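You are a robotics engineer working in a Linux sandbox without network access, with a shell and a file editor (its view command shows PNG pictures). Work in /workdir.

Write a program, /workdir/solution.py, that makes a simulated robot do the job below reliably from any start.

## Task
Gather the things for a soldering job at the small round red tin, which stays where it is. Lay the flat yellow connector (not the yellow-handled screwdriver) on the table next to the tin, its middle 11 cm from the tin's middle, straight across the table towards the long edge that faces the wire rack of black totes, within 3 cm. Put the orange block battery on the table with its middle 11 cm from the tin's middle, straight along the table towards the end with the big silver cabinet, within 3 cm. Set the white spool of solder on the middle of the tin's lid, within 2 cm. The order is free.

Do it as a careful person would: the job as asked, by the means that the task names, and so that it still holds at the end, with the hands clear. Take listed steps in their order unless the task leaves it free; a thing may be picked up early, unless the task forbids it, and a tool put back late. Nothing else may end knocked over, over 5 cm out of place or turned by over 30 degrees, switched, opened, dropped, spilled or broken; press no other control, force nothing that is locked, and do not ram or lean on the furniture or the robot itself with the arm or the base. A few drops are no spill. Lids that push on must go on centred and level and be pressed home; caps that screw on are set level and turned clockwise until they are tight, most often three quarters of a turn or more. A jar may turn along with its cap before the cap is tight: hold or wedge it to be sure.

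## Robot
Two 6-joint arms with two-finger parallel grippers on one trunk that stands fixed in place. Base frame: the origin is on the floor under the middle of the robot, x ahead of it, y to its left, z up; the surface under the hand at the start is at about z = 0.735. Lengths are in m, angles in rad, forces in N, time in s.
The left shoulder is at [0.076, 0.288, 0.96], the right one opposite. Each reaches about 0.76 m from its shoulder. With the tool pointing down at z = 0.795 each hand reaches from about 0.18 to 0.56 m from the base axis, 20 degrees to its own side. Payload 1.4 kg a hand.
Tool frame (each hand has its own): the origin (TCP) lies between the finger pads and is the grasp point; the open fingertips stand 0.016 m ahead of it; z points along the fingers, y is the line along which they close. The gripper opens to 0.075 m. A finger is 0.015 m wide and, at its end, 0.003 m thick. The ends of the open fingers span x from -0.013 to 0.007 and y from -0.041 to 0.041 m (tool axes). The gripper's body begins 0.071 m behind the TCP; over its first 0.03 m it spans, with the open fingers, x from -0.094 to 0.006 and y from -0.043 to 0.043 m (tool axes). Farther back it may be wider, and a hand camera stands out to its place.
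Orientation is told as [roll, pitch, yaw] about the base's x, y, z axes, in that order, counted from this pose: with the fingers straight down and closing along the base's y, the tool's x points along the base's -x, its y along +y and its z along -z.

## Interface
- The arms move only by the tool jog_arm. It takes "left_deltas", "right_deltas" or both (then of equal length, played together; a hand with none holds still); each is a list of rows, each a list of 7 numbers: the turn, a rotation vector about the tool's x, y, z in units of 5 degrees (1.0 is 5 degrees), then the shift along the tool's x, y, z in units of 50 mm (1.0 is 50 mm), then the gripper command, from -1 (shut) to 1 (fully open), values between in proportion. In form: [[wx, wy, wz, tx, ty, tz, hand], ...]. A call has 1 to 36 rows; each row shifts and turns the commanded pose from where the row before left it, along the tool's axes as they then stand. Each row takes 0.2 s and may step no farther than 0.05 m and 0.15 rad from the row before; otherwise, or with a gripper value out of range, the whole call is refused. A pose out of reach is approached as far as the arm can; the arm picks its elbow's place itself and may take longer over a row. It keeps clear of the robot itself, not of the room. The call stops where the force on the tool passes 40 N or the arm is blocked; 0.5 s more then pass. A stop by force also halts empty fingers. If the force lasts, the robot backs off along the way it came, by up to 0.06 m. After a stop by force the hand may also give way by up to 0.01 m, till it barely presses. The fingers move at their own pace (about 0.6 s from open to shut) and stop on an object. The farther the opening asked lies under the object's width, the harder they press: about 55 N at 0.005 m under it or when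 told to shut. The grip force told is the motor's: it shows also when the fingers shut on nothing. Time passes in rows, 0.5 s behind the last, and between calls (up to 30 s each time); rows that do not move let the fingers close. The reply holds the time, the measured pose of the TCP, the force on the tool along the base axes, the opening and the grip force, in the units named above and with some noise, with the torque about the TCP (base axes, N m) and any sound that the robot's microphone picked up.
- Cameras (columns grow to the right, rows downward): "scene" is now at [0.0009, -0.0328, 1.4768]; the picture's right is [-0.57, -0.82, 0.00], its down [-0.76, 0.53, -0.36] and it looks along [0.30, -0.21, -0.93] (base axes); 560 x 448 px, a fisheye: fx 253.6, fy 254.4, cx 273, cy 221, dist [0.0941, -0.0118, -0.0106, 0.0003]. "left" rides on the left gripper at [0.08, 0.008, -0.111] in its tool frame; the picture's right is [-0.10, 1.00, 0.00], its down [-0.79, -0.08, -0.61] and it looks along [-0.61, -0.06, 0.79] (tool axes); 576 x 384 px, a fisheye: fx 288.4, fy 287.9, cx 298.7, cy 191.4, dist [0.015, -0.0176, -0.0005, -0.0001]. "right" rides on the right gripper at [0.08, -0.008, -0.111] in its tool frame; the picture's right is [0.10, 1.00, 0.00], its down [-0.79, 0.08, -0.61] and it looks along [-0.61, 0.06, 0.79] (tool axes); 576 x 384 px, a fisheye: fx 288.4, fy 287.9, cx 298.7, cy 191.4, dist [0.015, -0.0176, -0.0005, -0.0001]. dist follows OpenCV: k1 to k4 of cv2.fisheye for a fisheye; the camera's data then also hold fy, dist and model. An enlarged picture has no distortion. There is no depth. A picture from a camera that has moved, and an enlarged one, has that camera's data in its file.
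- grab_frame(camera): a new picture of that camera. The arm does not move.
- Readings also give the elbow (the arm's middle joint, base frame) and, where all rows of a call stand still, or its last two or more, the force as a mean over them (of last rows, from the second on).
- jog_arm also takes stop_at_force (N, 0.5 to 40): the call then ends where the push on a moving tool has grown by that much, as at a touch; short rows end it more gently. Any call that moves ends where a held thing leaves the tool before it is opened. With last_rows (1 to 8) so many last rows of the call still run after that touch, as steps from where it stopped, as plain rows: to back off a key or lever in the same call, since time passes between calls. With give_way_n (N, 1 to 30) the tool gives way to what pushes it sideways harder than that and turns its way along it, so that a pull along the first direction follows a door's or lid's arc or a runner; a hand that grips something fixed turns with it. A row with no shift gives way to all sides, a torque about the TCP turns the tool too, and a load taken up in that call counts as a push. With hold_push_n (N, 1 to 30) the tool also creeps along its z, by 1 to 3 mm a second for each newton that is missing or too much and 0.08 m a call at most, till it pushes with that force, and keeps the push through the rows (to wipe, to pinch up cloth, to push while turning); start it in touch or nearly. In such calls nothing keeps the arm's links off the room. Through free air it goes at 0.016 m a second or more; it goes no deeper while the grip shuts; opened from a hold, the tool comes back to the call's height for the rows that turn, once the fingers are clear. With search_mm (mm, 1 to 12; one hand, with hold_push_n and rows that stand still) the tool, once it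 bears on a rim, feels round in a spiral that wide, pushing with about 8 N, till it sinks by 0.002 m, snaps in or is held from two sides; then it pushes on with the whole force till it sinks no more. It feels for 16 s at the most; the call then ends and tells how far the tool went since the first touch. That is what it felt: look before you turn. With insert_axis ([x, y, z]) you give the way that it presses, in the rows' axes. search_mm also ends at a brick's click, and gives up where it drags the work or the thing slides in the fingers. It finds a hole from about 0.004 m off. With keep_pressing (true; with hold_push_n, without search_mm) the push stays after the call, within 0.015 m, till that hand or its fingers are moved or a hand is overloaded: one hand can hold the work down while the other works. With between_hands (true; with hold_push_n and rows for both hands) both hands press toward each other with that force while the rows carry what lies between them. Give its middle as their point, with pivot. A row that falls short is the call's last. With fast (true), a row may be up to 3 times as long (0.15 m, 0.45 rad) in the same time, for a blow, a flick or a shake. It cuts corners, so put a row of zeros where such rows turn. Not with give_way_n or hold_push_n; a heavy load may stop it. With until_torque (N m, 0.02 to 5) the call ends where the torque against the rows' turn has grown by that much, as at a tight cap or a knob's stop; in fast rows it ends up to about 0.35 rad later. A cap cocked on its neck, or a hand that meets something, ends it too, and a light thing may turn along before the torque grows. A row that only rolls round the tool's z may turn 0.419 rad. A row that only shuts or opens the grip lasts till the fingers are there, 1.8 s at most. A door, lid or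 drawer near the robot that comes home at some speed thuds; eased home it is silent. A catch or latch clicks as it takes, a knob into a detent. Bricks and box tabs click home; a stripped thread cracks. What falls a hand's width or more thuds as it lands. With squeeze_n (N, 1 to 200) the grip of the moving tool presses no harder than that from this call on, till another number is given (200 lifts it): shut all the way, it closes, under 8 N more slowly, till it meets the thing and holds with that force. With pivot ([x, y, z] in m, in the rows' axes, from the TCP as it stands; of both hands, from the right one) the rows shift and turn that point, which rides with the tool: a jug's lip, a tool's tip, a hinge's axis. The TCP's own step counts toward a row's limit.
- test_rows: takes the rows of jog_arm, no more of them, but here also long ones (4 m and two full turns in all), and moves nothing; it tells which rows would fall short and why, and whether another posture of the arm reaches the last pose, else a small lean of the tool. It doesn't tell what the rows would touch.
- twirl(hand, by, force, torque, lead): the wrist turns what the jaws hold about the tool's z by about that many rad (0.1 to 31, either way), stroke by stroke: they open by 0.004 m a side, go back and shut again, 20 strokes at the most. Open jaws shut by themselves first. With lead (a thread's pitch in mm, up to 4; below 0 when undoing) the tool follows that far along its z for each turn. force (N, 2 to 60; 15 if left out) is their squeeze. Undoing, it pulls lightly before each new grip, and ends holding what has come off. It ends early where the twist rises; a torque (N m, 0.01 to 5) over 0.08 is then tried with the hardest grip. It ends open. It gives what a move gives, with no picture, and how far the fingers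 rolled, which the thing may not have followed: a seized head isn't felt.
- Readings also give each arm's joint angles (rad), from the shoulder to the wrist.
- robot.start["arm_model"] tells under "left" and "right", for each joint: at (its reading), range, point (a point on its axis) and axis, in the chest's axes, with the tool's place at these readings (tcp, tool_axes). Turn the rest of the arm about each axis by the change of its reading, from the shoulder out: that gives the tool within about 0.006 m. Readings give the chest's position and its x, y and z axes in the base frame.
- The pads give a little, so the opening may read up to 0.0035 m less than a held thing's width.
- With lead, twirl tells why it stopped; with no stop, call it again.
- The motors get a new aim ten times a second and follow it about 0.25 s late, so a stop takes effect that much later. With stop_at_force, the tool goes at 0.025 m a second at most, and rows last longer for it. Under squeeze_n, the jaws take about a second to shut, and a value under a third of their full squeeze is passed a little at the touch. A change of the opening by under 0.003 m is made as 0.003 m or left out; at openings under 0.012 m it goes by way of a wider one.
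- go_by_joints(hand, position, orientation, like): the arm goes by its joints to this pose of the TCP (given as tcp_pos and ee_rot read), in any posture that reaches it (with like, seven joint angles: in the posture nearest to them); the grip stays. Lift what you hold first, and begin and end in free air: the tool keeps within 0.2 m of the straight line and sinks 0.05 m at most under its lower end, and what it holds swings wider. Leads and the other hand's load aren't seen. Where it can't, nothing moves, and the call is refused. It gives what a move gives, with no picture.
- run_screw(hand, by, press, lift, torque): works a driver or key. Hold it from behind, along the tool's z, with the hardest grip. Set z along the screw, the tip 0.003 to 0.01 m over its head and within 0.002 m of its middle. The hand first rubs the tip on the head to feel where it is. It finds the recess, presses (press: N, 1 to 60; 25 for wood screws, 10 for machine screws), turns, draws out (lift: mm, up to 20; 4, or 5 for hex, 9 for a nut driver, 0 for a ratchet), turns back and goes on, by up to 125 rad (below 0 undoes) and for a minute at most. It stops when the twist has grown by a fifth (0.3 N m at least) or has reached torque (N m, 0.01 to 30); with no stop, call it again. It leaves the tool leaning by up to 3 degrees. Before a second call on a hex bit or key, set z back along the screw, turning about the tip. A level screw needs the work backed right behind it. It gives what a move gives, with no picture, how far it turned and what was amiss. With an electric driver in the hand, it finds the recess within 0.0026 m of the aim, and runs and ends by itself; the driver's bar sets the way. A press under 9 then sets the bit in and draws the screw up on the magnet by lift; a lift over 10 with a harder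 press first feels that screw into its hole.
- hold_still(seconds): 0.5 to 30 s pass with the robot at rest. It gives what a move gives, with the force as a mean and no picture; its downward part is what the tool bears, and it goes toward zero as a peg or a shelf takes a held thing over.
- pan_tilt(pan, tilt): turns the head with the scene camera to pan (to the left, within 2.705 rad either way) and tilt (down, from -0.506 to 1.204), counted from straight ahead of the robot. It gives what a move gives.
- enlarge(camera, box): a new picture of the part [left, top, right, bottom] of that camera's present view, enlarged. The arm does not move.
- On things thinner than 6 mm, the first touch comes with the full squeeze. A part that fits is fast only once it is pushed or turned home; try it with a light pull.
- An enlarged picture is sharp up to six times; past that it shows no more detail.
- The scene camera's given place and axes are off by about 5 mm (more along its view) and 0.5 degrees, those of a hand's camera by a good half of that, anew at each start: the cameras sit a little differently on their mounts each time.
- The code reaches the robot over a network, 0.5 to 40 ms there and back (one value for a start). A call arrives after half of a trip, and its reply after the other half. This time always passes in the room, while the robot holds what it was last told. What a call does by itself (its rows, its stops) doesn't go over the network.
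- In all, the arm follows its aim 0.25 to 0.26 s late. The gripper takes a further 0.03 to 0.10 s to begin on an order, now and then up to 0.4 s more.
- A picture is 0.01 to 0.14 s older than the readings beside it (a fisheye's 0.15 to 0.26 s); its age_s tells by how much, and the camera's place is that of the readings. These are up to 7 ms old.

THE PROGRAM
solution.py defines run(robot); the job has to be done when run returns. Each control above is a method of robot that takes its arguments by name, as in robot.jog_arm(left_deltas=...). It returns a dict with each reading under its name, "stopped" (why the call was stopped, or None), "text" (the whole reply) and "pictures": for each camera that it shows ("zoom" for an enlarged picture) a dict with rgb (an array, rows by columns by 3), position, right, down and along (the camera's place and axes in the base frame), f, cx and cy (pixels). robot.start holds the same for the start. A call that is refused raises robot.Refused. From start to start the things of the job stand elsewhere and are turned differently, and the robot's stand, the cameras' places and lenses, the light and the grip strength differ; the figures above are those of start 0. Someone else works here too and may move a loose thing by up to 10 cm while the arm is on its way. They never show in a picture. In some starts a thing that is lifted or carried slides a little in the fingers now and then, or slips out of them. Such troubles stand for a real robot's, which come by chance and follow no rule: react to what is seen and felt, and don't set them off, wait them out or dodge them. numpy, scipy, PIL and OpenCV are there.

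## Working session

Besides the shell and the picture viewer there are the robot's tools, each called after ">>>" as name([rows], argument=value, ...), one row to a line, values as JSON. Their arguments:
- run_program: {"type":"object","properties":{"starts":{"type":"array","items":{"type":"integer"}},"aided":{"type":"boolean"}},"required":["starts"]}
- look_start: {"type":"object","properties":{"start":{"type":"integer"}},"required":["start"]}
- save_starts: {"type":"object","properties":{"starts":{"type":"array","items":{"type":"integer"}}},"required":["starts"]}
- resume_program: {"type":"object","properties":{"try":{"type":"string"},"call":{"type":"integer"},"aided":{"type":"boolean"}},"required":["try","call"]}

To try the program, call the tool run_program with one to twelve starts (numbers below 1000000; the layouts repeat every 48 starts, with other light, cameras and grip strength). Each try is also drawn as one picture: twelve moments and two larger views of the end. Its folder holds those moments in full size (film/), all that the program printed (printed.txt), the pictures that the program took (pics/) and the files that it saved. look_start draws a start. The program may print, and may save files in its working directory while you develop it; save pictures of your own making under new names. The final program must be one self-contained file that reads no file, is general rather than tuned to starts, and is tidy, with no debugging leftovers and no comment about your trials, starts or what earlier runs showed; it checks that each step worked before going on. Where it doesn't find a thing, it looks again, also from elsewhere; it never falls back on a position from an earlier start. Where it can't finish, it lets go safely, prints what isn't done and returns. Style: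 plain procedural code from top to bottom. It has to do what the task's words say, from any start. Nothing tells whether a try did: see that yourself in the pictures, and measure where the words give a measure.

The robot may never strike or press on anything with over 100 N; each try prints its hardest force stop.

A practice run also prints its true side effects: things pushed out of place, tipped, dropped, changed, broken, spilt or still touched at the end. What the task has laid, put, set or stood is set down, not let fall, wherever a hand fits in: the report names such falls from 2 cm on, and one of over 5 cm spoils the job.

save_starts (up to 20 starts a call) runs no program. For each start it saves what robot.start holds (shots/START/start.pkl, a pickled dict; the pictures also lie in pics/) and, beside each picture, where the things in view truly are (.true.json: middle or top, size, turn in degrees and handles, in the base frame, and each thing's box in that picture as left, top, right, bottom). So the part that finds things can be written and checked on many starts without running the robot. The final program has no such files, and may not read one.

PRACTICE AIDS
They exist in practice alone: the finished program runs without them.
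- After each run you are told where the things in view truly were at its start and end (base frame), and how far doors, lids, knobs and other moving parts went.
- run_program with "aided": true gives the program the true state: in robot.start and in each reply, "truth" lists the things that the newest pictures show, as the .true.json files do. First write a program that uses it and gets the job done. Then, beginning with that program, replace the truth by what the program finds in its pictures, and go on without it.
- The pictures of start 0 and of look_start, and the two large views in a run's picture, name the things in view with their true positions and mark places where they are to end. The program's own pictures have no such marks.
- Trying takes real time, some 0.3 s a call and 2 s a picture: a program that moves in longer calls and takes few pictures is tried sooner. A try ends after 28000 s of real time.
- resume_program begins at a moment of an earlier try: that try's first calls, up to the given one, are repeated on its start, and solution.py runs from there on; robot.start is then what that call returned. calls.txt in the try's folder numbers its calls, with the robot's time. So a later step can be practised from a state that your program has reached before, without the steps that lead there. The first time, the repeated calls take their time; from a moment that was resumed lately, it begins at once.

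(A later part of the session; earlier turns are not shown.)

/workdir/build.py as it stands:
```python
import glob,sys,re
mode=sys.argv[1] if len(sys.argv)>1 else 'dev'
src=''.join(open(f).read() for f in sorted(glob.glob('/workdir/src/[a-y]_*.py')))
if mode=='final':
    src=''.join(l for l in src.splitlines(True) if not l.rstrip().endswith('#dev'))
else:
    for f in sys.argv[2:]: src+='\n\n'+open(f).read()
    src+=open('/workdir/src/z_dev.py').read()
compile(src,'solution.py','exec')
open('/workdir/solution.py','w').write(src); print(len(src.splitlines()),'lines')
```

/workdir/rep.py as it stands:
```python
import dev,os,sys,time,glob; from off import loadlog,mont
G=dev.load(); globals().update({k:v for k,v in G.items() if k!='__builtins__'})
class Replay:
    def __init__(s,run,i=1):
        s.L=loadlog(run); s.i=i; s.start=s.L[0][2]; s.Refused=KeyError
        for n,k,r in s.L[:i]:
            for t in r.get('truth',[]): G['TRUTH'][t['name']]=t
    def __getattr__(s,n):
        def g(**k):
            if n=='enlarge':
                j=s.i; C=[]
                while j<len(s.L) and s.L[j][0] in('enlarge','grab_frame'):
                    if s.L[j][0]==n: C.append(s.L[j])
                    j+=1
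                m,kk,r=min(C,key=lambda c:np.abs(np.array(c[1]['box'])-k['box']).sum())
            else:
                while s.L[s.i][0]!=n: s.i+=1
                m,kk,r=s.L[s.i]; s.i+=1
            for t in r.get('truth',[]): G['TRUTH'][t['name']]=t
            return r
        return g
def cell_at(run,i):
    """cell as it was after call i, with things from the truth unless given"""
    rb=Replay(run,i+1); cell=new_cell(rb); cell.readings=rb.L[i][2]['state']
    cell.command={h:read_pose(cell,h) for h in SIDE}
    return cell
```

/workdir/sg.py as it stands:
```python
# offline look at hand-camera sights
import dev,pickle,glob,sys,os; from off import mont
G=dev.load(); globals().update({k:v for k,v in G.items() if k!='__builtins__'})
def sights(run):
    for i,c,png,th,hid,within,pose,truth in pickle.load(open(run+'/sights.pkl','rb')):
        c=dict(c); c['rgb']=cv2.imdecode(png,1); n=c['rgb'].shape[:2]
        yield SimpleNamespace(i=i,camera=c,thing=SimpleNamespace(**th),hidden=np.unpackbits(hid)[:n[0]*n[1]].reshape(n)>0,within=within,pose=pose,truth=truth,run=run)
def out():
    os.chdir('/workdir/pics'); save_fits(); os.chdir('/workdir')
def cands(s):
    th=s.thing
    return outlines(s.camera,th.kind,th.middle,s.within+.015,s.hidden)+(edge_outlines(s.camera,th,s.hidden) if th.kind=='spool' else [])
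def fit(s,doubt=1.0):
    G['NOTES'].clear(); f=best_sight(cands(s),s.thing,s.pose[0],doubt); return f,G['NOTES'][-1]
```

```bash
cd /workdir && cat src/e_plan.py
```

```text
# ----------------------------------------------------------------- planning
#
# A "hold" is a thing as it lies in the tool frame. Costs grow from 0 where
# there is ample room to infinity where there is too little.

PAD = np.array([-0.004, 0.0, 0.007])
FAR_LOOK, NEAR_LOOK = 0.13, 0.06
CARRY_HEIGHTS = 0.06, 0.09, 0.12, 0.16

# The ways each thing may be left, and what they cost.
ENDS = {"connector": [(np.eye(3), 0), (turned("x", np.pi), 0)],
        "spool": [(np.eye(3), 0), (turned("x", np.pi), 0)],
        "battery": [(np.eye(3), 0)] + [(turned("y", np.pi / 2) @ turned("z", face * np.pi / 2), 10) for face in range(4)]}


def shortfall(value, least, ample):
    return np.where(value < least, np.inf, (np.maximum(ample - value, 0) / (ample - least)) ** 2)


def hold_of(thing, pose):
    position, axes = pose
    return new_thing(thing.kind, np.einsum("...i,...ij->...j", thing.middle - position, axes),
                     np.swapaxes(axes, -1, -2) @ thing.axes)


def held_thing(hold, pose):
    position, axes = pose
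    return new_thing(hold.kind, position + axes @ hold.middle, axes @ hold.axes)


def pose_on(thing, hold):
    """The TCP pose that has this hold on a thing."""
    axes = thing.axes @ hold.axes.T
    return thing.middle - axes @ hold.middle, axes


def gaps(cell, points, without, body=True):
    """How near each set of points comes to the clutter, the other things and the robot's body."""
    index = np.moveaxis((points - cell.clutter.corner) / VOXEL, -1, 0)
    found = [ndimage.map_coordinates(cell.clutter.distance, index, order=1, mode="nearest") - VOXEL / 2]
    found += [thing_distance(points, thing) for thing in cell.things.values() if thing.kind not in without]
    found += [box_distance(points, middle, np.eye(3), size) - 0.008 for middle, size in BODY if body]
    return np.min(found, axis=(0, -1))


def reach_cost(cell, hand, pose):
    joints, spare = joints_for(hand, *as_read(cell, hand, pose))
    margin = np.minimum(joints - LOWEST, HIGHEST - joints).min(-1)
    twisted = (joints[..., 5] - np.pi / 2) ** 2 + joints[..., 6] ** 2
    return shortfall(spare, 0.0018, 0.04) + shortfall(margin, 0.03, 0.2) + 0.15 * twisted


def table_cost(hand, pose):
    position, axes = pose
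    body, tips = ((axes[..., 2, :] @ points.T).min(-1) + position[..., 2] - TABLE
                  for points in (hand_points(hand), both_fingers(0.045)))
    return 3 * shortfall(body, 0.003, 0.025) + 0.5 * shortfall(tips, 0.0, 0.007)


def room_cost(cell, hand, pose, opening, kind, doubt=0.0):
    """For how near the hand and the arm, give or take a doubt, come to anything but the thing of this kind."""
    links = pose_for(hand, joints_at(cell, hand, pose))[2]
    body, fingers = (gaps(cell, carried(pose, points), [kind]) - doubt
                     for points in (hand_points(hand), both_fingers(opening)))
    return (4 * shortfall(body, 0.002, 0.03) + 3 * shortfall(fingers, 0.002, 0.02)
            + 4 * shortfall(np.minimum(body, fingers), 0.002, 0.01)
            + 2 * shortfall(gaps(cell, links, [kind], body=False) - doubt, 0.035, 0.065))


def column_cost(cell, hand, pose, opening, kind, backs=()):
    """For the room at these poses, above them, and drawn back from them; the hand is surer of its place lower down."""
    stations = [(raised(cell, hand, pose, rise), 0) for rise in (0, 0.025, 0.055, 0.11)]
    stations += [(backed(cell, hand, pose, back), 0.3 * max(back - NEAR_LOOK, 0)) for back in backs]
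    reached = np.isfinite([reach_cost(cell, hand, station) for station, _ in stations]).all(0)
    room = np.max([room_cost(cell, hand, station, opening, kind, doubt) for station, doubt in stations], 0)
    return np.where(reached, room, np.inf)


def turning_cost(axes, other):
    """From 0 to 1 as two orientations differ."""
    return np.sqrt(np.maximum(3 - (axes * other).sum((-1, -2)), 0)) / 2


def grips_for(thing):
    """TCP poses and openings that grip a thing, and what each costs for being askew or off the middle."""
    if thing.kind in ROUND and upright(thing):
        faces = np.arange(36) * np.pi / 18
    else:
        lines = [axis for axis in thing.axes.T if abs(axis[2]) < 0.5 and extent(thing, axis) < 0.06]
        faces = [bearing_of(line) + turn for line in lines for turn in (np.pi / 2, -np.pi / 2)]
    skews, banks, slides, margins = {
        "connector": (range(-24, 25, 8), range(-20, 21, 10), np.linspace(-0.9, 0.9, 13), [0.028, 0.017]),
        "battery": ([-10, 0, 10], [0], [-0.4, 0, 0.4], [0.03, 0.018]),
        "spool": ([0], [0], [0], [0.03])}[thing.kind]
    rises = [0.002, 0.005, 0.008] + [0.012] * int(extent(thing, UP) > 0.03)
    face, skew, bank, tilt, slide, rise, margin = np.array(list(product(
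        faces, skews, banks, range(-48, 63, 3), slides, rises, margins))).T
    axes = tool_axes(face + skew * DEGREE, tilt * DEGREE, bank * DEGREE)
    pad = thing.middle + (slide * extent(thing, level(face)) / 2)[:, None] * level(face) + rise[:, None] * UP
    width = extent(thing, level(face + np.pi / 2))
    cost = ((skew / 22) ** 2 + (bank / 16) ** 2 + ((tilt - 15) / 80) ** 2 + 0.8 * slide ** 2 + 3 * slide ** 8
            + (rise / 0.015) ** 2 + 3 * width)
    return (pad - axes @ PAD, axes), np.minimum(width + margin, WIDEST), cost


def placings(cell, hand, hold, spot, count, leans):
    """TCP poses that set held things down on a spot, turned many ways, and their costs for reach and table."""
    ends, costs, lean = zip(*[(turned("z", 2 * np.pi * yaw / count) @ rest, cost + (lean / 7) ** 2, lean)
                              for rest, cost in ENDS[hold.kind] for yaw in range(count) for lean in leans])
    middle, own = hold.middle[..., None, :], hold.axes[..., None, :, :]
    axes = np.array(ends) @ np.swapaxes(own, -1, -2) @ turned("y", np.array(lean) * DEGREE)
    height = extent(new_thing(hold.kind, spot, axes @ own), UP)
    pose = spot + height[..., None] / 2 * UP - (axes @ middle[..., None])[..., 0], axes
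    return pose, costs + reach_cost(cell, hand, pose) + table_cost(hand, pose)


def best_placing(cell, hand, hold, spot, opening, start):
    """The best TCP pose to set a held thing down on a spot, coming from a pose, and its cost."""
    leans = [0, -4, 4, -8, 8, -14, 14] if hold.kind == "connector" else [0, -3, 3]
    pose, cost = placings(cell, hand, hold, spot, 36, leans)
    cost = cost + turning_cost(pose[1], start[1])
    best = np.argsort(cost)[:100]
    pose, cost = picked(pose, best), cost[best]
    beside = [hold.kind] + ["tin"] * int(spot[2] > TABLE)
    cost = cost + column_cost(cell, hand, pose, opening, hold.kind)
    cost = cost + 3 * shortfall(gaps(cell, carried(pose, surface(hold)), beside), 0.002, 0.02)
    return picked(pose, cost.argmin()), cost.min()


def best_carry(cell, hand, hold, start, end):
    """The poses over the start and the end between which a thing is best carried, and the cost."""
    options = []
    for height in CARRY_HEIGHTS:
        bottoms = [carried(pose, surface(hold))[:, 2].min() for pose in (start, end)]
        over = [raised(cell, hand, pose, max(TABLE + height - bottom, least))
                for pose, bottom, least in zip((start, end), bottoms, (0, 0.045))]
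        path = joint_path(hand, *(joints_for(hand, *pose)[0] for pose in over))
        load = carried(path, surface(hold))
        cost = (room_cost(cell, hand, path, extent(hold, np.eye(3)[1]), hold.kind, 0.004) + table_cost(hand, path)
                + 4 * shortfall(np.minimum(gaps(cell, load, [hold.kind]), load[..., 2].min(-1) - TABLE), 0.008, 0.04))
        options.append((over, cost.max() + 6 * height))
    return min(options, key=lambda option: option[1])


def best_grips(cell, hand, thing, spot, facing):
    """The most promising grips of a hand for moving a thing to a spot: their cost, pose and opening."""
    pose, opening, cost = grips_for(thing)
    cost = cost + reach_cost(cell, hand, pose) + table_cost(hand, pose)
    if facing is not None:
        cost = cost + 2 * turning_cost(pose[1], facing)
    for failed in cell.failed:
        if failed.hand == hand and failed.hold.kind == thing.kind:
            cost = cost + 0.7 * (turning_cost(pose[1], failed.grip[1]) < 0.15)

    keep = np.argsort(cost)[:np.clip(np.isfinite(cost).sum(), 1, 8000)]
    pose, opening, cost = picked(pose, keep), opening[keep], cost[keep]
    cost = cost + shortfall(thing_distance(carried(pose, both_fingers(opening)), thing).min(-1), 0.004, 0.014)
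    onward = placings(cell, hand, hold_of(thing, pose), spot, 12, [0])[1].min(-1)

    keep = np.argsort(cost + onward + room_cost(cell, hand, pose, opening, thing.kind))[:600]
    pose, opening, cost, onward = picked(pose, keep), opening[keep], cost[keep], onward[keep]
    cost = cost + column_cost(cell, hand, pose, opening, thing.kind, np.linspace(0.02, FAR_LOOK, 6))
    return [(cost[i], picked(pose, i), opening[i]) for i in np.argsort(cost + onward)[np.arange(15) ** 2 % len(cost)]
            if np.isfinite(cost[i] + onward[i])]


def best_plan(cell, thing, spot, hands, facing=None):
    """The best way to move a thing to a spot, or None. With facing, grips near those tool axes are preferred."""
    best = None
    for hand in hands:
        for cost, pose, opening in best_grips(cell, hand, thing, spot, facing):
            if best and cost > best.cost:
                continue
            hold = hold_of(thing, pose)
            end, placing_cost = best_placing(cell, hand, hold, spot, opening, pose)
            path = joint_path(hand, *way_in(cell, hand, backed(cell, hand, pose, FAR_LOOK)))
            cost = cost + placing_cost + room_cost(cell, hand, path, WIDEST, None, 0.02).max()
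            if cost < (best.cost if best else np.inf):
                cost = cost + best_carry(cell, hand, hold, pose, end)[1]
            if cost < (best.cost if best else np.inf):
                best = SimpleNamespace(hand=hand, grip=pose, hold=hold, opening=opening, spot=spot, cost=cost)
                best.note = (placing_cost, end)  #dev
    say('plan', thing.kind, best and tell_plan(cell, thing, best))  #dev
    return best
```

```bash
cd /workdir && cat src/f_job.py src/z_dev.py
```

```text
# ---------------------------------------------- looking with the hand's camera

def hand_outlines(cell, hand, thing, within):
    """Outlines that may be a thing's in a close picture of where it should be, and whether it should show there."""
    camera = hand_camera(cell, hand)
    if not in_view(camera, thing.middle, 20):
        return [], False
    close = enlarged(cell, hand, camera, thing.middle, 0.04 + within)
    hidden = hidden_pixels(cell, close, thing.kind, thing.middle)
    keep_sight(close, thing, hidden, within, true_pose(cell, hand))  #dev
    found = outlines(close, thing.kind, thing.middle, within + 0.015, hidden)
    found += edge_outlines(close, thing, hidden) if thing.kind == "spool" else []
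    return found, share(hidden, silhouette(close, shape_of(thing))) < 0.4


def hand_fit(sights, pivot, doubt, start):
    """The hand's shift and turn and the loose thing's slide that explain these (outline, thing) pairs."""
    def corrected(values):
        turn = matrix(values[3:6])
        return [(SimpleNamespace(**{**vars(outline), "rim": outline.rim @ turn.T,
                                    "camera": moved_camera(outline.camera, values[:3], turn, pivot)}),
                 thing if thing.kind == "tin" else shifted(thing, values[6:])) for outline, thing in sights]

    spread = np.array([0.011] * 3 + [3.3 * DEGREE] * 3 + [0.005, 0.005, 8 * DEGREE]) * doubt
    values = best_fit(lambda trial: [rim_gaps(outline.camera["position"], outline.rim, thing)
                                     for outline, thing in corrected(trial)], spread, start)
    draw_fit(corrected(values))  #dev
    score = min(match(*sight, strictness=2 * doubt ** 2) for sight in corrected(values))
    return SimpleNamespace(sights=sights, values=values, score=score - (length(values / spread) / 5) ** 4)


def best_sight(found, thing, pivot, doubt):
    """The best fit of a thing to one of these outlines, or None. From afar a battery's turn can be mistaken."""
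    turns = [0, np.pi / 2] if thing.kind == "battery" and upright(thing) and doubt == 1 else [0]
    fits = []
    for outline, turn in product(found, turns):
        guess = shifted(thing, [0, 0, turn])
        offset = guess.middle - outline.camera["position"]
        for shift in np.zeros(3), offset - length(offset) * likeliest_ray(outline, guess):
            fits.append(hand_fit([(outline, guess)], pivot, doubt, np.r_[shift, np.zeros(6)]))
    say('  saw', thing.kind, *[(round(float(f.score), 2), f.sights[0][0].shows, f.values * UNITS) for f in sorted(fits, key=lambda f: -f.score)[:1]], level=1)  #dev
    return max([fit for fit in fits if fit.score > 0.45], key=lambda fit: fit.score, default=None)


def correct_hand(cell, hand, kinds, doubt):
    """Correct the hand's error, and a loose thing's place, by what its camera sees.

    Tells whether the first of the things is as expected: seen or, on a later look, hidden.
    """
    cell.readings = cell.robot.hold_still(seconds=0.5)
    pivot = true_pose(cell, hand)[0]
    fits = []
    for kind in kinds:
        found, in_sight = hand_outlines(cell, hand, cell.things[kind], 0.03)
        fit = best_sight(found, cell.things[kind], pivot, doubt)
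        if not fit and not fits:
            say('  unseen', kind, 'in sight' if in_sight else 'hidden', level=1)  #dev
            return doubt < 1 and not in_sight
        fits += [fit] if fit else []
    best = fits[0]
    if len(fits) > 1:
        start = fits[1].values.copy()
        start[6:] = best.values[6:] + np.r_[(start - best.values)[:2], 0]
        both = hand_fit(best.sights + fits[1].sights, pivot, doubt, start)
        say('  both', round(both.score, 2), both.values * UNITS, level=1)  #dev
        best = both if both.score > 0.45 else best
    thing, (shift, turn) = best.sights[0][1], cell.error[hand]
    cell.error[hand] = shift + best.values[:3], matrix(best.values[3:6]) @ turn
    cell.things[thing.kind] = thing if thing.kind == "tin" else shifted(thing, best.values[6:])
    say('  error', cell.error[hand][0] * 1000, vector(cell.error[hand][1]) / DEGREE, level=1)  #dev
    return True


def measured_hold(cell, hand, hold):
    """The hold as the hand's camera shows it; a thing may have turned or slid in the fingers."""
    cell.readings = cell.robot.hold_still(seconds=0.5)
    pose = true_pose(cell, hand)

    def slid(values):
        turn = matrix(values[3:])
        return new_thing(hold.kind, PAD + values[:3] + turn @ (hold.middle - PAD), turn @ hold.axes)

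    # The fingers tend to square a thing up, and it may swing about the line between them.
    line = hold.axes[:, np.abs(hold.axes[1]).argmax()]
    squared = np.r_[0, 0, 0, np.cross(line, [0, np.sign(line[1]), 0]) * (hold.kind not in ROUND)]
    spread = [0.006, 0.003, 0.006, 6 * DEGREE, 8 * DEGREE, 6 * DEGREE]
    best, best_score = hold, 0.45
    for outline in hand_outlines(cell, hand, held_thing(hold, pose), 0.02)[0]:
        for guess in [np.zeros(6), squared] + [np.r_[0, 0, 0, 0, swing * DEGREE, 0] for swing in (-15, 15)]:
            values = guess + best_fit(lambda trial: [rim_gaps(outline.camera["position"], outline.rim,
                                                              held_thing(slid(guess + trial), pose))], spread)
            score = match(outline, held_thing(slid(values), pose), 1.0)
            draw_fit([(outline, held_thing(slid(values), pose))])  #dev
            say('  hold', round(score, 2), values * UNITS[:6], level=1)  #dev
            if score > best_score + 0.03:
                best, best_score = slid(values), score
    say('  held at', describe(cell, held_thing(best, pose)), true_height(held_thing(best, pose)), level=1)  #dev
    return best


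# ------------------------------------------------------------ moving a thing

def holding(cell, hand):
    return cell.opening[hand] == 0 and grip_width(cell, hand) > 0.008


def check_grip(cell, hand, kind):
    if not holding(cell, hand):
        raise Setback(f"the {kind} is not in the fingers")


def reach_for(cell, plan):
    """Bring the open fingers round a thing, looking on the way. The plan is renewed at the first look."""
    hand, kind = plan.hand, plan.hold.kind

    def station(back):
        return backed(cell, hand, pose_on(cell.things[kind], plan.hold), back)

    def look(kinds, doubt):
        if not correct_hand(cell, hand, kinds, doubt):
            raise Setback(f"the {kind} is not where it was")

    travel(cell, hand, way_in(cell, hand, station(FAR_LOOK)))
    look([kind, "tin"], 1)
    renewed = best_plan(cell, cell.things[kind], plan.spot, [hand], true_pose(cell, hand)[1])
    if renewed is None:
        raise Setback(f"there is no room to grip the {kind}")
    plan.hold, plan.opening = renewed.hold, renewed.opening
    if miss_of(cell, hand, station(FAR_LOOK)) > 0.03:
        travel(cell, hand, [joints_at(cell, hand, station(FAR_LOOK))], 0.02)
        look([kind, "tin"], 0.7)
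    set_opening(cell, hand, plan.opening)
    ease(cell, hand, station(NEAR_LOOK), 0.004)
    look([kind, "tin"], 0.5)
    ease(cell, hand, station(0.025), 0.004)
    ease(cell, hand, station(0), 0.003)
    look([kind], 0.4)
    ease(cell, hand, station(0), 0.003)


def pick_up(cell, plan):
    hand, kind = plan.hand, plan.hold.kind
    plan.grip = true_pose(cell, hand)
    plan.hold = hold_of(cell.things[kind], plan.grip)
    set_opening(cell, hand, 0)
    say('  grip', grip_width(cell, hand), cell.readings[hand + '_grasp_force'], level=1)  #dev
    check_grip(cell, hand, kind)
    lift(cell, hand, 0.04)
    check_grip(cell, hand, kind)


def carry(cell, hand, hold, end):
    """Carry the held thing till it is over its place at this TCP pose."""
    over, cost = best_carry(cell, hand, hold, true_pose(cell, hand), end)
    if not np.isfinite(cost):
        raise Setback(f"there is no way to carry the {hold.kind}")
    travel(cell, hand, [joints_at(cell, hand, pose) for pose in over], 0.02)
    check_grip(cell, hand, hold.kind)


def deliver(cell, plan):
    """Carry the held thing to its spot and lower it till it rests there."""
    hand, kind = plan.hand, plan.hold.kind

    def placing():
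        plan.hold = measured_hold(cell, hand, plan.hold)
        end, cost = best_placing(cell, hand, plan.hold, plan.spot, plan.opening, true_pose(cell, hand))
        say('  placing', round(cost, 2), tell_pose(end), level=1)  #dev
        if not np.isfinite(cost):
            raise Setback(f"there is no room to set the {kind} down")
        return end

    end = placing()
    carry(cell, hand, plan.hold, end)
    cell.things[kind] = held_thing(plan.hold, true_pose(cell, hand))
    correct_hand(cell, hand, ["tin"], 0.7)
    end = placing()
    ease(cell, hand, raised(cell, hand, end, 0.04), 0.005)
    ease(cell, hand, raised(cell, hand, end, 0.018), 0.003)
    touched = sink(cell, hand, 0.06)
    check_grip(cell, hand, kind)
    say('  touch', (true_pose(cell, hand)[0] - end[0]) * 1000, level=1)  #dev
    if not touched:
        raise Setback(f"the {kind} found nothing to rest on")


def put_back(cell, plan):
    """Lower the held thing where it came from or, if the way there is blocked, where it is."""
    with suppress(Setback):
        carry(cell, plan.hand, plan.hold, plan.grip)
        ease(cell, plan.hand, raised(cell, plan.hand, plan.grip, 0.03), 0.005)
    with suppress(Setback):
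        if holding(cell, plan.hand):
            sink(cell, plan.hand, 0.25)


def withdraw(cell, plan):
    """Let go, and take the hand up and away."""
    hand = plan.hand
    with suppress(Setback):
        if holding(cell, hand):
            cell.things[plan.hold.kind] = held_thing(plan.hold, true_pose(cell, hand))
            set_opening(cell, hand, plan.opening)
        lift(cell, hand, 0.08)
    cell.opening[hand] = WIDEST
    park(cell, hand)


def move_thing(cell, plan):
    """Try to move a thing as planned. Either way, the hand ends empty and parked."""
    try:
        reach_for(cell, plan)
        pick_up(cell, plan)
        deliver(cell, plan)
    except Setback as setback:
        print(f"Setback: {setback}.")
        say('SETBACK', setback)  #dev
        cell.failed.append(plan)
        if holding(cell, plan.hand):
            put_back(cell, plan)
    withdraw(cell, plan)


# ------------------------------------------------------------------- the job

TOLERANCE = {"connector": 0.03, "battery": 0.03, "spool": 0.02}
MARGIN = 0.008
MOST_MOVES = 14


def spot_for(cell, kind):
    """The point that a thing is to rest on. Seen from the table, the cabinet is to the right of the rack."""
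    under_tin = np.r_[cell.things["tin"].middle[:2], TABLE]
    return under_tin + {"connector": BESIDE_TIN * cell.toward_rack,
                        "battery": BESIDE_TIN * np.cross(cell.toward_rack, UP),
                        "spool": SIZE["tin"][2] * UP}[kind]


def in_place(cell, kind, margin):
    if kind not in cell.things or "tin" not in cell.things:
        return False
    thing = cell.things[kind]
    foot = thing.middle - extent(thing, UP) / 2 * UP
    say('  off', kind, (foot - spot_for(cell, kind)) * 1000, level=1)  #dev
    return length(foot - spot_for(cell, kind)) < TOLERANCE[kind] - margin


def next_plan(cell, kinds):
    """The easiest move. If no thing can go straight to its spot, one goes part of the way.

    The spool could be knocked off the tin, so it goes last unless it is in the way.
    """
    others = [kind for kind in kinds if kind != "spool"]
    crowded = [place for kind in others for place in (cell.things[kind].middle, spot_for(cell, kind))]
    in_the_way = "spool" in kinds and any(apart(cell.things["spool"].middle, place) < 0.09 for place in crowded)
    for part, group in product((1.0, 0.5, 0.3, 0.7), (kinds if in_the_way else others, kinds)):
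        plans = []
        for kind in group:
            thing, spot = cell.things[kind], spot_for(cell, kind)
            if part < 1:
                spot = np.r_[(thing.middle + part * (spot - thing.middle))[:2], TABLE]
            plan = best_plan(cell, thing, spot, SIDE)
            if plan and plan.cost < 2:
                return plan
            plans += [plan] if plan else []
        if plans:
            return min(plans, key=lambda plan: plan.cost)
    return None


def get_bearings(cell):
    """Clear the head's view, and find the tin and which way the table lies."""
    for hand in sorted(SIDE, key=lambda hand: abs(cell.command[hand][0][1])):
        swing_in(cell, hand)
        park(cell, hand)
    if survey(cell, ["tin"]):
        raise Setback("the tin was not found")
    ahead = bearing_of(cell.things["tin"].middle)
    cell.home_pan = ahead - np.copysign(STEREO_PAN / 2, ahead)
    cell.toward_rack = find_rack(cell)


def gather(cell):
    """Look, and move one thing, till the look shows all of them well within their tolerance."""
    for moves in range(MOST_MOVES + 1):
        if "tin" in survey(cell, SIZE):
            raise Setback("the tin was not found")
        kinds = [kind for kind in TOLERANCE if kind in cell.things and not in_place(cell, kind, MARGIN)]
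        if not kinds or moves == MOST_MOVES:
            return
        map_clutter(cell)
        plan = next_plan(cell, kinds)
        if plan is None:
            raise Setback(f"there is no safe way to move the {' or the '.join(kinds)}")
        move_thing(cell, plan)


def run(robot):
    cell = new_cell(robot)
    try:
        get_bearings(cell)
        gather(cell)
    except (Setback, robot.Refused) as setback:
        print(f"Stopped: {setback}.")
        say('STOPPED', setback)  #dev
    undone = [kind for kind in TOLERANCE if cell.toward_rack is None or not in_place(cell, kind, 0)]
    print(f"Not done: {', '.join(undone)}." if undone else "The connector, the battery and the spool are in place.")


# ---- development only
import pickle, time, traceback
np.set_printoptions(precision=1, suppress=True, linewidth=200)
NAME = {'tin': 'flux tin lid', 'spool': 'solder spool', 'battery': 'block battery', 'connector': 'thermocouple connector'}
TRUTH = {}
NOTES = []
VERBOSE = 0
SHOWN = [0]
LOG = []


def say(*a, level=0):
    line = f"[{len(LOG)}] " + ' '.join(str(np.array(x) if isinstance(x, list) and x and isinstance(x[0], float) else x) for x in a)
    NOTES.append(line)
    if level <= VERBOSE - 1:
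        print(line)


def describe(cell, thing):
    o = f"{thing.middle * 1000} yaw {bearing_of(thing.axes[:, 0] if upright(thing) else thing.axes[:, 2]) / DEGREE:.0f} {'' if upright(thing) else 'LYING'}"
    t = TRUTH.get(NAME[thing.kind])
    if t:
        o += f" err {(thing.middle - t['centre'])[:2] * 1000} trueyaw {t['yaw']}"
    return o


def show(name, rgb, *masks):
    im = rgb.copy()
    for m, c in zip(masks, [(255, 0, 255), (0, 0, 255), (0, 255, 0)]):
        im[m] = 0.5 * im[m] + 0.5 * np.array(c)
    SHOWN[0] += 1
    cv2.imwrite(f'dbg_{SHOWN[0]:02d}_{name}.jpg', im[..., ::-1])


def show_heights(h):
    im = cv2.applyColorMap(np.clip(h / 0.08 * 255, 0, 255).astype(np.uint8), cv2.COLORMAP_TURBO)[::-1, ::-1, ::-1]
    show('heights', cv2.resize(im, None, fx=3, fy=3, interpolation=cv2.INTER_NEAREST))


UNITS = np.array([1000] * 3 + [1 / DEGREE] * 3 + [1000, 1000, 1 / DEGREE])
FITS = []


def tell_pose(pose):
    p, R = pose
    head = np.arctan2(-R[0, 1], R[1, 1]); z = turned('z', -head) @ R[:, 2]
    return f"{p * 1000} head {head / DEGREE:.0f} tilt {np.arctan2(z[0], np.hypot(z[1], z[2])) / DEGREE:.0f} bank {np.arcsin(R[2, 1]) / DEGREE:.0f}"


def tell_plan(cell, thing, plan):
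    pose = pose_on(thing, plan.hold); h = plan.hand
    g = [gaps(cell, carried(pose, pts), [thing.kind]) for pts in (hand_points(h), both_fingers(plan.opening))]
    low = carried(pose, hand_points(h))[:, 2].min() - TABLE
    pad = (pose[0] + pose[1] @ PAD - thing.middle) @ thing.axes
    return (f"{h} cost {plan.cost:.1f} (place {plan.note[0]:.1f}) {tell_pose(pose)} pad {pad * 1000} open {plan.opening * 1000:.0f} gaps {np.array(g + [low]) * 1000}"
            f" spare {joints_for(h, *as_read(cell, h, pose))[1] * 1000:.0f} -> {tell_pose(plan.note[1])}")


def true_height(thing):
    t = TRUTH.get(NAME[thing.kind])
    return f"dz {(thing.middle[2] - t['centre'][2]) * 1000:.1f} tilt {np.arccos(min(1, abs(thing.axes[2, 2]))) / DEGREE:.0f} truetilt {t.get('tilt')}" if t else ''


def draw_fit(sights):
    for ol, th in sights:
        sc = match(ol, th); key = (len(LOG), th.kind)
        if FITS and FITS[-1][0] == key:
            if FITS[-1][1] >= sc:
                continue
            FITS.pop()
        im = ol.camera['rgb'].copy(); im[ol.hidden] = im[ol.hidden] * .7 + np.array([0, 0, 70])
        for part in shape_of(th):
            cv2.polylines(im, [cv2.convexHull(to_pixels(ol.camera, part).round().astype(np.int32))], True, (255, 0, 255), 1)
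        for p in to_pixels(ol.camera, ol.camera['position'] + ol.rim):
            cv2.circle(im, tuple(map(int, p.round())), 2, (0, 255, 0), -1)
        im = cv2.resize(im, (320, 320), interpolation=cv2.INTER_AREA)
        cv2.putText(im, f'{len(LOG)} {sc:.2f}', (5, 20), 0, .6, (255, 255, 0), 2)
        FITS.append((key, sc, im))


SIGHTS = []


def keep_sight(camera, thing, hidden, within, pose):
    c = {k: v for k, v in camera.items() if k != 'rgb'}
    SIGHTS.append((len(LOG), c, cv2.imencode('.png', camera['rgb'])[1], vars(thing).copy(), np.packbits(hidden), within, pose, dict(TRUTH)))


def save_fits():
    pickle.dump(SIGHTS, open('sights.pkl', 'wb'))
    if FITS:
        o = np.zeros((320 * ((len(FITS) + 5) // 6), 320 * 6, 3), np.uint8)
        for k, f in enumerate(FITS):
            o[k // 6 * 320:k // 6 * 320 + 320, k % 6 * 320:k % 6 * 320 + 320] = f[2]
        cv2.imwrite('fits.jpg', o[..., ::-1])


class Log:
    def __init__(s, robot):
        s.r = robot; s.start = robot.start; s.Refused = robot.Refused
        s.keep('start', {}, robot.start)

    def keep(s, n, k, r):
        for t in r.get('truth', []) or []:
            TRUTH[t['name']] = t
        r = dict(r); r['pictures'] = {c: {a: b for a, b in p.items() if a != 'rgb'} for c, p in (r.get('pictures') or {}).items()}
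        LOG.append((n, k, r))

    def __getattr__(s, n):
        f = getattr(s.r, n)

        def g(**k):
            r = f(**k); s.keep(n, k, r)
            return r
        return g


plain_run = globals().get('run')


def run(robot):
    try:
        plain_run(Log(robot))
    except Exception:
        NOTES.append(traceback.format_exc()); print(traceback.format_exc()[-900:])
    finally:
        save_fits()
        pickle.dump(LOG, open('log.pkl', 'wb'))
        open('notes.txt', 'w').write('\n'.join(NOTES) + '\n')
```

```bash
cd /workdir && cat sv.py nt.sh && ls runs && time python sv.py 1 012_start30:183,219,251,283 2>&1 | tail -20
```

```text
# python sv.py doubt run:i,i,... : refit and show these sights (raw when nothing is found)
from sg import *
for a in sys.argv[2:]:
    run,ids=a.split(':'); ids=[int(i) for i in ids.split(',')]
    for s in sights('runs/'+run):
        if s.i in ids:
            G['LOG'].append(0); n=len(G['FITS']); t=time.time(); r=fit(s,float(sys.argv[1])); print(len(G['LOG']),run,s.i,r[1],'hid %.2f'%share(s.hidden,silhouette(s.camera,shape_of(s.thing))),'%.1fs'%(time.time()-t))
            if len(G['FITS'])==n:
                draw_fit([(SimpleNamespace(camera=s.camera,hidden=s.hidden,patch=np.ones_like(s.hidden),shows='colour',rim=s.camera['along'][None]),s.thing)])
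out()
#!/bin/bash
# brief notes of a run
grep -v "   ease\|   down\|park lead\|warp\|  error\|  off \|saw tin 0 \|find scene.* \(1.0\|0.9[0-9]*\)$\|  hold " runs/$1/notes.txt | cut -c1-200
002_start1
005_start0
006_start0
007_start14
007_start21
007_start30
007_start36
008_start14
008_start21
008_start30
008_start36
009_start14
009_start30
009_start36
009_start5
010_start14
010_start30
010_start5
011_start14
011_start2
011_start3
011_start30
012_start0
012_start1
012_start18
012_start3
012_start30
012_start4
012_start6
012_start7
013_start4
014_start53
014_start55
014_start61
014_start66
014_start71
014_start78
014_start81
014_start84
014_start91
014_start92
014_start94
1 012_start30 183 [1]   saw battery (0.97, 'colour', array([ 0.8,  8.2, -5.4,  1.7, -4.1, -0.7,  0. , -1.7, -1.9])) hid 0.00 0.5s
2 012_start30 219 [2]   saw battery (0.95, 'colour', array([-3.8,  6. , -3.9, -2. , -4. ,  0.4,  1.4, -1.2, -1.5])) hid 0.00 0.2s
3 012_start30 251 [3]   saw battery (0.98, 'colour', array([ 1.1, 11.8, -8.7,  1.9, -3.9, -0.7, -0.2, -1.8, -2.4])) hid 0.00 0.4s
4 012_start30 283 [4]   saw battery (0.81, 'whole', array([ 1.8, 11. , -5.6,  1.8, -4.2, -0.1, -0.6, -3.2, -1.7])) hid 0.00 0.3s
real	0m2.563s
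user	0m2.386s
sys	0m0.209s
```

```bash
cd /workdir && python sv.py 0.5 012_start30:188 012_start4:178,182,209,213,240,267,271 012_start6:188 2>&1 | tail -20; python sv.py 1 012_start1:59,62 | tail; time python t17.py 2>&1 | tail -15
```

```text
1 012_start30 188 [1]   saw battery (0.35, 'whole', array([ 2.5,  3.8, -4.8, -1.7, -0.2, -0.4, -0.8, -0.9,  1.3])) hid 0.00 0.3s
2 012_start4 178 [2]   saw connector (0.57, 'colour', array([-1.4,  0. , -0.4, -0.3, -0.4,  0. ,  0.3,  0.1,  0.1])) hid 0.60 0.1s
3 012_start4 182 [3]   saw connector hid 1.00 0.0s
4 012_start4 209 [4]   saw connector (0.81, 'colour', array([-0.8, -0. ,  0.4, -0.1, -0.1, -0.2,  0.2,  0.2,  1.1])) hid 0.74 0.2s
5 012_start4 213 [5]   saw connector hid 1.00 0.0s
6 012_start4 240 [6]   saw connector (0.51, 'colour', array([-1.8,  0.1,  0.4, -0.3, -0.3,  0.1,  0.6,  0.1,  0.2])) hid 0.56 0.1s
7 012_start4 267 [7]   saw connector (0.59, 'colour', array([-1.5,  0.6,  0.6, -0.3, -0.1, -0.1,  0.4,  0.2, -0.2])) hid 0.54 0.1s
8 012_start4 271 [8]   saw connector hid 1.00 0.0s
9 012_start6 188 [9]   saw connector hid 0.99 0.0s
1 012_start1 59 [1]   saw connector (0.45, 'colour', array([12.6, -5.9, 13.8,  0.5, -5. , -1.1, -2.6,  1.4, -0.3])) hid 0.10 0.1s
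2 012_start1 62 [2]   saw connector (0.27, 'colour', array([-16.6,  -3.1,  10.5,   1.6,   2.2,  -0.3,   3.4,   0.7,  -0.2])) hid 0.21 0.1s
0 014_start81 31 spool real 0.82 [-8.  -4.4] 0 True
('spool', True) 22 [0.82, 0.86, 0.98, 1.0, 1.0, 1.0, 1.0, 1.0, 1.0, 1.0, 1.0, 1.0]
('spool', False) 33 [0.41, 0.34, 0.33, 0.33, 0.32, 0.31, 0.31, 0.3, 0.29, 0.26, 0.25, 0.25]
('tin', True) 22 [0.94, 0.94, 0.95, 0.95, 0.96, 0.96, 0.96, 0.96, 0.96, 0.97, 0.97, 0.97]
('tin', False) 30 [0.12, 0.1, 0.1, 0.09, 0.09, 0.09, 0.09, 0.09, 0.08, 0.01, 0.01, 0.01]
('battery', True) 21 [0.89, 0.93, 0.93, 0.97, 0.97, 0.98, 0.98, 0.99, 0.99, 0.99, 0.99, 0.99]
('connector', True) 20 [0.88, 0.92, 0.93, 0.99, 1.0, 1.0, 1.0, 1.0, 1.0, 1.0, 1.0, 1.0]
('connector', False) 23 [0.46, 0.41, 0.28, 0.26, 0.23, 0.22, 0.21, 0.2, 0.19, 0.19, 0.18, 0.17]
('battery', False) 14 [0.0, 0.0, 0.0, 0.0, 0.0, 0.0, 0.0, 0.0, 0.0, 0.0, 0.0, 0.0]
real	1m20.432s
user	1m20.482s
sys	0m0.429s
```

```bash
cd /workdir && python sv.py 0.5 012_start30:188,224,256,288 012_start4:178 2>&1 | tail -20; python -c "
import cv2; print(cv2.imread('pics/fits.jpg').shape)"
```

```text
1 012_start30 188 [1]   saw battery (0.35, 'whole', array([ 2.5,  3.8, -4.8, -1.7, -0.2, -0.4, -0.8, -0.9,  1.3])) hid 0.00 0.2s
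2 012_start4 178 [2]   saw connector (0.57, 'colour', array([-1.4,  0. , -0.4, -0.3, -0.4,  0. ,  0.3,  0.1,  0.1])) hid 0.60 0.1s
(320, 1920, 3)
```

View /workdir/pics/fits.jpg

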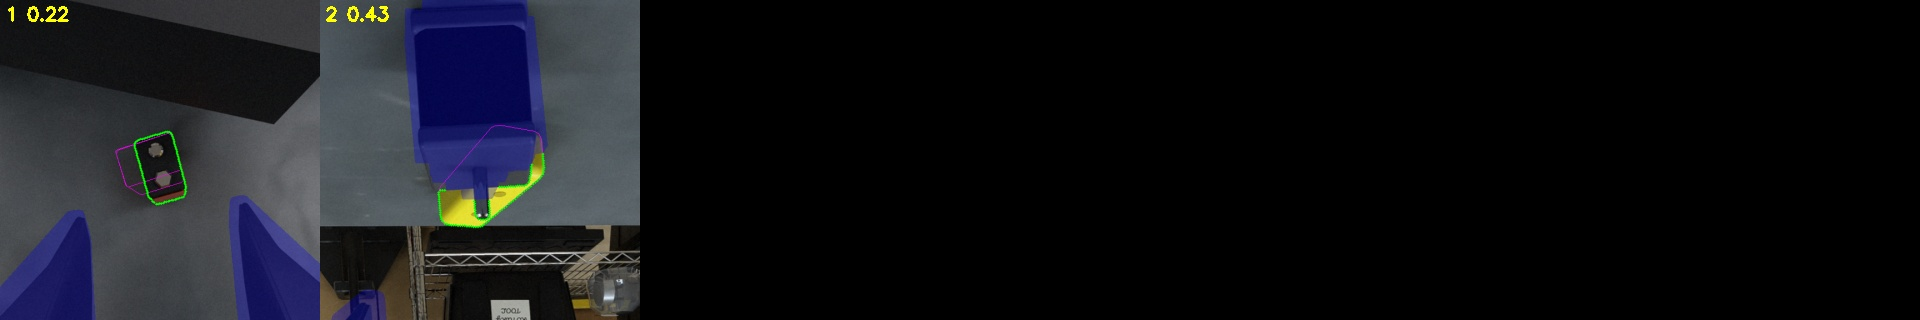

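```bash
cd /workdir && python build.py dev
```

```text
1628 lines
```

>>> run_program(starts=[49,52,54,55,66,78], aided=true)

```text
start 49: the program ran to its end; ended at 301 s after 224 calls; force stops 0; side effects: none; picture: runs/015_start49/film.png
truly, at the start (base frame, m): thermocouple connector middle [0.747, 0.046, 0.746], turned -104.0 degrees; work table top [0.59, -0.15, 0.735], turned -90.0 degrees; block battery middle [0.418, 0.155, 0.759], turned -173.0 degrees; solder spool middle [0.244, -0.012, 0.75], turned 142.0 degrees; flux tin lid middle [0.41, -0.05, 0.788], turned -90.0 degrees; rubber grommet middle [0.379, 0.325, 0.738], turned -90.0 degrees; data plug middle [0.526, 0.285, 0.739], turned -90.0 degrees; flux tin middle [0.41, -0.05, 0.763], turned -90.0 degrees; splice connector middle [0.325, 0.37, 0.74], turned -70.0 degrees; usb cable middle [0.461, 0.375, 0.737]; power adapter middle [0.606, 0.102, 0.749], turned 60.0 degrees; laptop lid middle [0.408, 0.517, 0.871], turned to 107.0 degrees (shut 0.0, open 135.0); usb plug middle [0.658, 0.16, 0.738], turned -80.0 degrees; motor connector middle [0.525, -0.264, 0.745], turned -90.0 degrees; stepper motor middle [0.63, -0.005, 0.764], turned -80.0 degrees; blower rotor middle [0.225, 0.492, 1.144], turned to 0.0 degrees (shut 0.0, open 360.0)
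truly, at the end (base frame, m): thermocouple connector middle [0.52, -0.054, 0.746], turned -147.0 degrees; work table top [0.59, -0.15, 0.735], turned -90.0 degrees; block battery middle [0.418, -0.158, 0.759], turned -171.0 degrees; solder spool middle [0.413, -0.047, 0.81], turned 141.0 degrees; flux tin lid middle [0.41, -0.05, 0.788], turned -90.0 degrees
truly, parts that move: laptop lid turns from 0 (shut) to 135 (open) degrees: 107 at the start, 107 to 107 on the way, 107 at the end; blower rotor turns from 0 (shut) to 360 (open) degrees: 0 at the start, 0 to 0 on the way, 0 at the end; carton lid turns from 0 (shut) to 150 (open) degrees: -0 at the start, -0 to -0 on the way, -0 at the end
The connector, the battery and the spool are in place.

start 52: the program ran to its end; ended at 296 s after 216 calls; force stops 0; side effects: none; picture: runs/015_start52/film.png
truly, at the start (base frame, m): thermocouple connector middle [0.72, -0.038, 0.746], turned -104.0 degrees; work table top [0.59, -0.2, 0.735], turned -90.0 degrees; block battery middle [0.378, 0.054, 0.759], turned -69.0 degrees; solder spool middle [0.31, -0.133, 0.75], turned -164.0 degrees; flux tin lid middle [0.41, -0.1, 0.788], turned -90.0 degrees; flux tin middle [0.41, -0.1, 0.763], turned -90.0 degrees; motor connector middle [0.525, -0.314, 0.745], turned -90.0 degrees; rubber grommet middle [0.379, 0.275, 0.738], turned -90.0 degrees; splice connector middle [0.325, 0.32, 0.74], turned -70.0 degrees; data plug middle [0.526, 0.235, 0.739], turned -90.0 degrees; stepper motor middle [0.63, -0.055, 0.764], turned -80.0 degrees; usb cable middle [0.461, 0.325, 0.737]; blower rotor middle [0.225, 0.442, 1.144], turned to 0.0 degrees (shut 0.0, open 360.0); power adapter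 middle [0.606, 0.052, 0.749], turned 60.0 degrees; screwdriver middle [0.639, -0.403, 0.747], turned -160.0 degrees
truly, at the end (base frame, m): thermocouple connector middle [0.527, -0.103, 0.746], turned -30.0 degrees; work table top [0.59, -0.2, 0.735], turned -90.0 degrees; block battery middle [0.412, -0.209, 0.759], turned -70.0 degrees; solder spool middle [0.413, -0.099, 0.81], turned -163.0 degrees; flux tin lid middle [0.41, -0.1, 0.788], turned -90.0 degrees; blower rotor middle [0.225, 0.442, 1.144], turned to 0.0 degrees (shut 0.0, open 360.0)
truly, parts that move: blower rotor turns from 0 (shut) to 360 (open) degrees: 0 at the start, 0 to 0 on the way, 0 at the end; laptop lid turns from 0 (shut) to 135 (open) degrees: 107 at the start, 107 to 107 on the way, 107 at the end; carton lid turns from 0 (shut) to 150 (open) degrees: -0 at the start, -0 to -0 on the way, -0 at the end
The connector, the battery and the spool are in place.

start 54: the program ran to its end; ended at 630 s after 420 calls; force stops 0; side effects: none; picture: runs/015_start54/film.png
truly, at the start (base frame, m): thermocouple connector middle [0.713, -0.055, 0.746], turned -104.0 degrees; work table top [0.59, -0.2, 0.735], turned -90.0 degrees; block battery middle [0.372, 0.074, 0.759], turned 117.0 degrees; solder spool middle [0.214, -0.178, 0.75], turned 102.0 degrees; flux tin lid middle [0.41, -0.1, 0.788], turned -90.0 degrees; flux tin middle [0.41, -0.1, 0.763], turned -90.0 degrees; rubber grommet middle [0.379, 0.275, 0.738], turned -90.0 degrees; splice connector middle [0.325, 0.32, 0.74], turned -70.0 degrees; motor connector middle [0.525, -0.314, 0.745], turned -90.0 degrees; data plug middle [0.526, 0.235, 0.739], turned -90.0 degrees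; usb cable middle [0.461, 0.325, 0.737]; power adapter middle [0.606, 0.052, 0.749], turned 60.0 degrees; stepper motor middle [0.63, -0.055, 0.764], turned -80.0 degrees; usb plug middle [0.658, 0.11, 0.738], turned -80.0 degrees; laptop lid middle [0.408, 0.467, 0.871], turned to 107.0 degrees (shut 0.0, open 135.0); blower rotor middle [0.225, 0.442, 1.144], turned to 0.0 degrees (shut 0.0, open 360.0)
truly, at the end (base frame, m): thermocouple connector middle [0.713, -0.055, 0.746], turned -104.0 degrees; work table top [0.59, -0.2, 0.735], turned -90.0 degrees; block battery middle [0.417, -0.209, 0.759], turned 121.0 degrees; solder spool middle [0.214, -0.178, 0.75], turned 102.0 degrees; flux tin lid middle [0.41, -0.1, 0.788], turned -90.0 degrees; blower rotor middle [0.225, 0.442, 1.144], turned to 0.0 degrees (shut 0.0, open 360.0)
truly, parts that move: laptop lid turns from 0 (shut) to 135 (open) degrees: 107 at the start, 107 to 107 on the way, 107 at the end; blower rotor turns from 0 (shut) to 360 (open) degrees: 0 at the start, 0 to 0 on the way, 0 at the end; carton lid turns from 0 (shut) to 150 (open) degrees: -0 at the start, -0 to -0 on the way, -0 at the end
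Setback: the connector is not where it was.
Setback: the connector is not where it was.
Setback: stopped in row 29 (right hand): the arm was blocked; the commanded pose is now the measured one.
Setback: the connector is not where it was.
Setback: stopped in row 31 (right hand): the arm was blocked; the commanded pose is now the measured one.
Setback: the connector is not where it was.
Setback: the connector is not where it was.
Setback: stopped in row 31 (right hand): the arm was blocked; the commanded pose is now the measured one.
Setback: the connector is not where it was.
Setback: the connector is not where it was.
Setback: stopped in row 29 (right hand): the arm was blocked; the commanded pose is now the measured one.
Setback: the connector is not where it was.
Setback: the connector is not where it was.
Not done: connector, spool.

start 55: the program ran to its end; ended at 352 s after 243 calls; force stops 0; side effects: none; picture: runs/015_start55/film.png
truly, at the start (base frame, m): thermocouple connector middle [0.491, 0.586, 0.746], turned -59.0 degrees; work table top [0.523, 0.311, 0.735], turned -45.0 degrees; block battery middle [0.235, 0.294, 0.759], turned -79.0 degrees; solder spool middle [0.272, 0.052, 0.75], turned 175.0 degrees; flux tin lid middle [0.325, 0.255, 0.788], turned -45.0 degrees; data plug middle [0.17, 0.574, 0.739], turned -45.0 degrees; usb cable middle [0.06, 0.591, 0.737]; usb plug middle [0.351, 0.579, 0.738], turned -35.0 degrees; laptop lid middle [-0.077, 0.654, 0.871], turned to 107.0 degrees (shut 0.0, open 135.0); power adapter middle [0.356, 0.501, 0.749], turned 105.0 degrees; laptop middle [0.038, 0.758, 0.744], turned -48.0 degrees; rubber grommet middle [0.038, 0.498, 0.738], turned -45.0 degrees; flux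 tin middle [0.325, 0.255, 0.763], turned -45.0 degrees; stepper motor middle [0.449, 0.442, 0.764], turned -35.0 degrees; motor connector middle [0.558, 0.185, 0.745], turned -45.0 degrees; usb plug middle [-0.162, 0.749, 0.738], turned 125.0 degrees
truly, at the end (base frame, m): thermocouple connector middle [0.408, 0.342, 0.746], turned -63.0 degrees; work table top [0.523, 0.311, 0.735], turned -45.0 degrees; block battery middle [0.4, 0.17, 0.759], turned -76.0 degrees; solder spool middle [0.326, 0.255, 0.81], turned 177.0 degrees; flux tin lid middle [0.325, 0.255, 0.788], turned -45.0 degrees
truly, parts that move: laptop lid turns from 0 (shut) to 135 (open) degrees: 107 at the start, 107 to 107 on the way, 107 at the end; blower rotor turns from 0 (shut) to 360 (open) degrees: 0 at the start, 0 to 0 on the way, 0 at the end; carton lid turns from 0 (shut) to 150 (open) degrees: -0 at the start, -0 to -0 on the way, -0 at the end
Setback: the spool is not where it was.
The connector, the battery and the spool are in place.

start 66: the program ran to its end; ended at 300 s after 222 calls; force stops 0; side effects: none; picture: runs/015_start66/film.png
truly, at the start (base frame, m): thermocouple connector middle [0.752, 0.095, 0.746], turned -104.0 degrees; work table top [0.59, -0.1, 0.735], turned -90.0 degrees; block battery middle [0.47, 0.123, 0.759], turned -94.0 degrees; solder spool middle [0.192, -0.049, 0.75], turned -87.0 degrees; flux tin lid middle [0.41, 0.0, 0.788], turned -90.0 degrees; laptop lid middle [0.408, 0.567, 0.871], turned to 107.0 degrees (shut 0.0, open 135.0); flux tin middle [0.41, 0.0, 0.763], turned -90.0 degrees; blower stand middle [0.187, 0.589, 0.948], turned -90.0 degrees; blower lead middle [0.097, 0.667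, 1.007]; splice connector middle [0.325, 0.42, 0.74], turned -70.0 degrees; inline regulator middle [0.097, 0.667, 0.863], turned -90.0 degrees; rubber grommet middle [0.379, 0.375, 0.738], turned -90.0 degrees; motor connector middle [0.525, -0.214, 0.745], turned -90.0 degrees; usb cable middle [0.461, 0.425, 0.737]; regulator lead middle [0.097, 0.667, 0.75]; usb plug middle [0.416, 0.694, 0.738], turned 80.0 degrees
truly, at the end (base frame, m): thermocouple connector middle [0.52, 0.0, 0.746], turned -151.0 degrees; work table top [0.59, -0.1, 0.735], turned -90.0 degrees; block battery middle [0.41, -0.112, 0.759], turned -111.0 degrees; solder spool middle [0.406, -0.005, 0.81], turned -24.0 degrees; flux tin lid middle [0.41, 0.0, 0.788], turned -90.0 degrees
truly, parts that move: laptop lid turns from 0 (shut) to 135 (open) degrees: 107 at the start, 107 to 107 on the way, 107 at the end; carton lid turns from 0 (shut) to 150 (open) degrees: -0 at the start, -0 to -0 on the way, -0 at the end
The connector, the battery and the spool are in place.

start 78: the program ran to its end; ended at 504 s after 359 calls; force stops 0; side effects: none; picture: runs/015_start78/film.png
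truly, at the start (base frame, m): thermocouple connector middle [0.56, 0.573, 0.746], turned -59.0 degrees; work table top [0.559, 0.346, 0.735], turned -45.0 degrees; block battery middle [0.185, 0.393, 0.759], turned 28.0 degrees; solder spool middle [0.294, 0.13, 0.75], turned 123.0 degrees; flux tin lid middle [0.361, 0.29, 0.788], turned -45.0 degrees; flux tin middle [0.361, 0.29, 0.763], turned -45.0 degrees; power adapter middle [0.391, 0.536, 0.749], turned 105.0 degrees; stepper motor middle [0.484, 0.477, 0.764], turned -35.0 degrees; data plug middle [0.206, 0.609, 0.739], turned -45.0 degrees; rubber grommet middle [0.073, 0.533, 0.738], turned -45.0 degrees; usb plug middle [0.387, 0.614, 0.738], turned -35.0 degrees; usb cable middle [0.096, 0.626, 0.737]; motor connector middle [0.593, 0.22, 0.745], turned -45.0 degrees; laptop lid middle [-0.042, 0.689, 0.871], turned to 107.0 degrees (shut 0.0, open 135.0)
truly, at the end (base frame, m): thermocouple connector middle [0.445, 0.363, 0.746], turned -60.0 degrees; work table top [0.559, 0.346, 0.735], turned -45.0 degrees; block battery middle [0.433, 0.216, 0.759], turned -100.0 degrees; solder spool middle [0.363, 0.289, 0.81], turned 121.0 degrees; flux tin lid middle [0.361, 0.29, 0.788], turned -45.0 degrees
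truly, parts that move: laptop lid turns from 0 (shut) to 135 (open) degrees: 107 at the start, 107 to 107 on the way, 107 at the end; carton lid turns from 0 (shut) to 150 (open) degrees: -0 at the start, -0 to -0 on the way, -0 at the end
Setback: the battery is not where it was.
Setback: the battery is not where it was.
Setback: the battery is not where it was.
Setback: the battery is not where it was.
The connector, the battery and the spool are in place.
```

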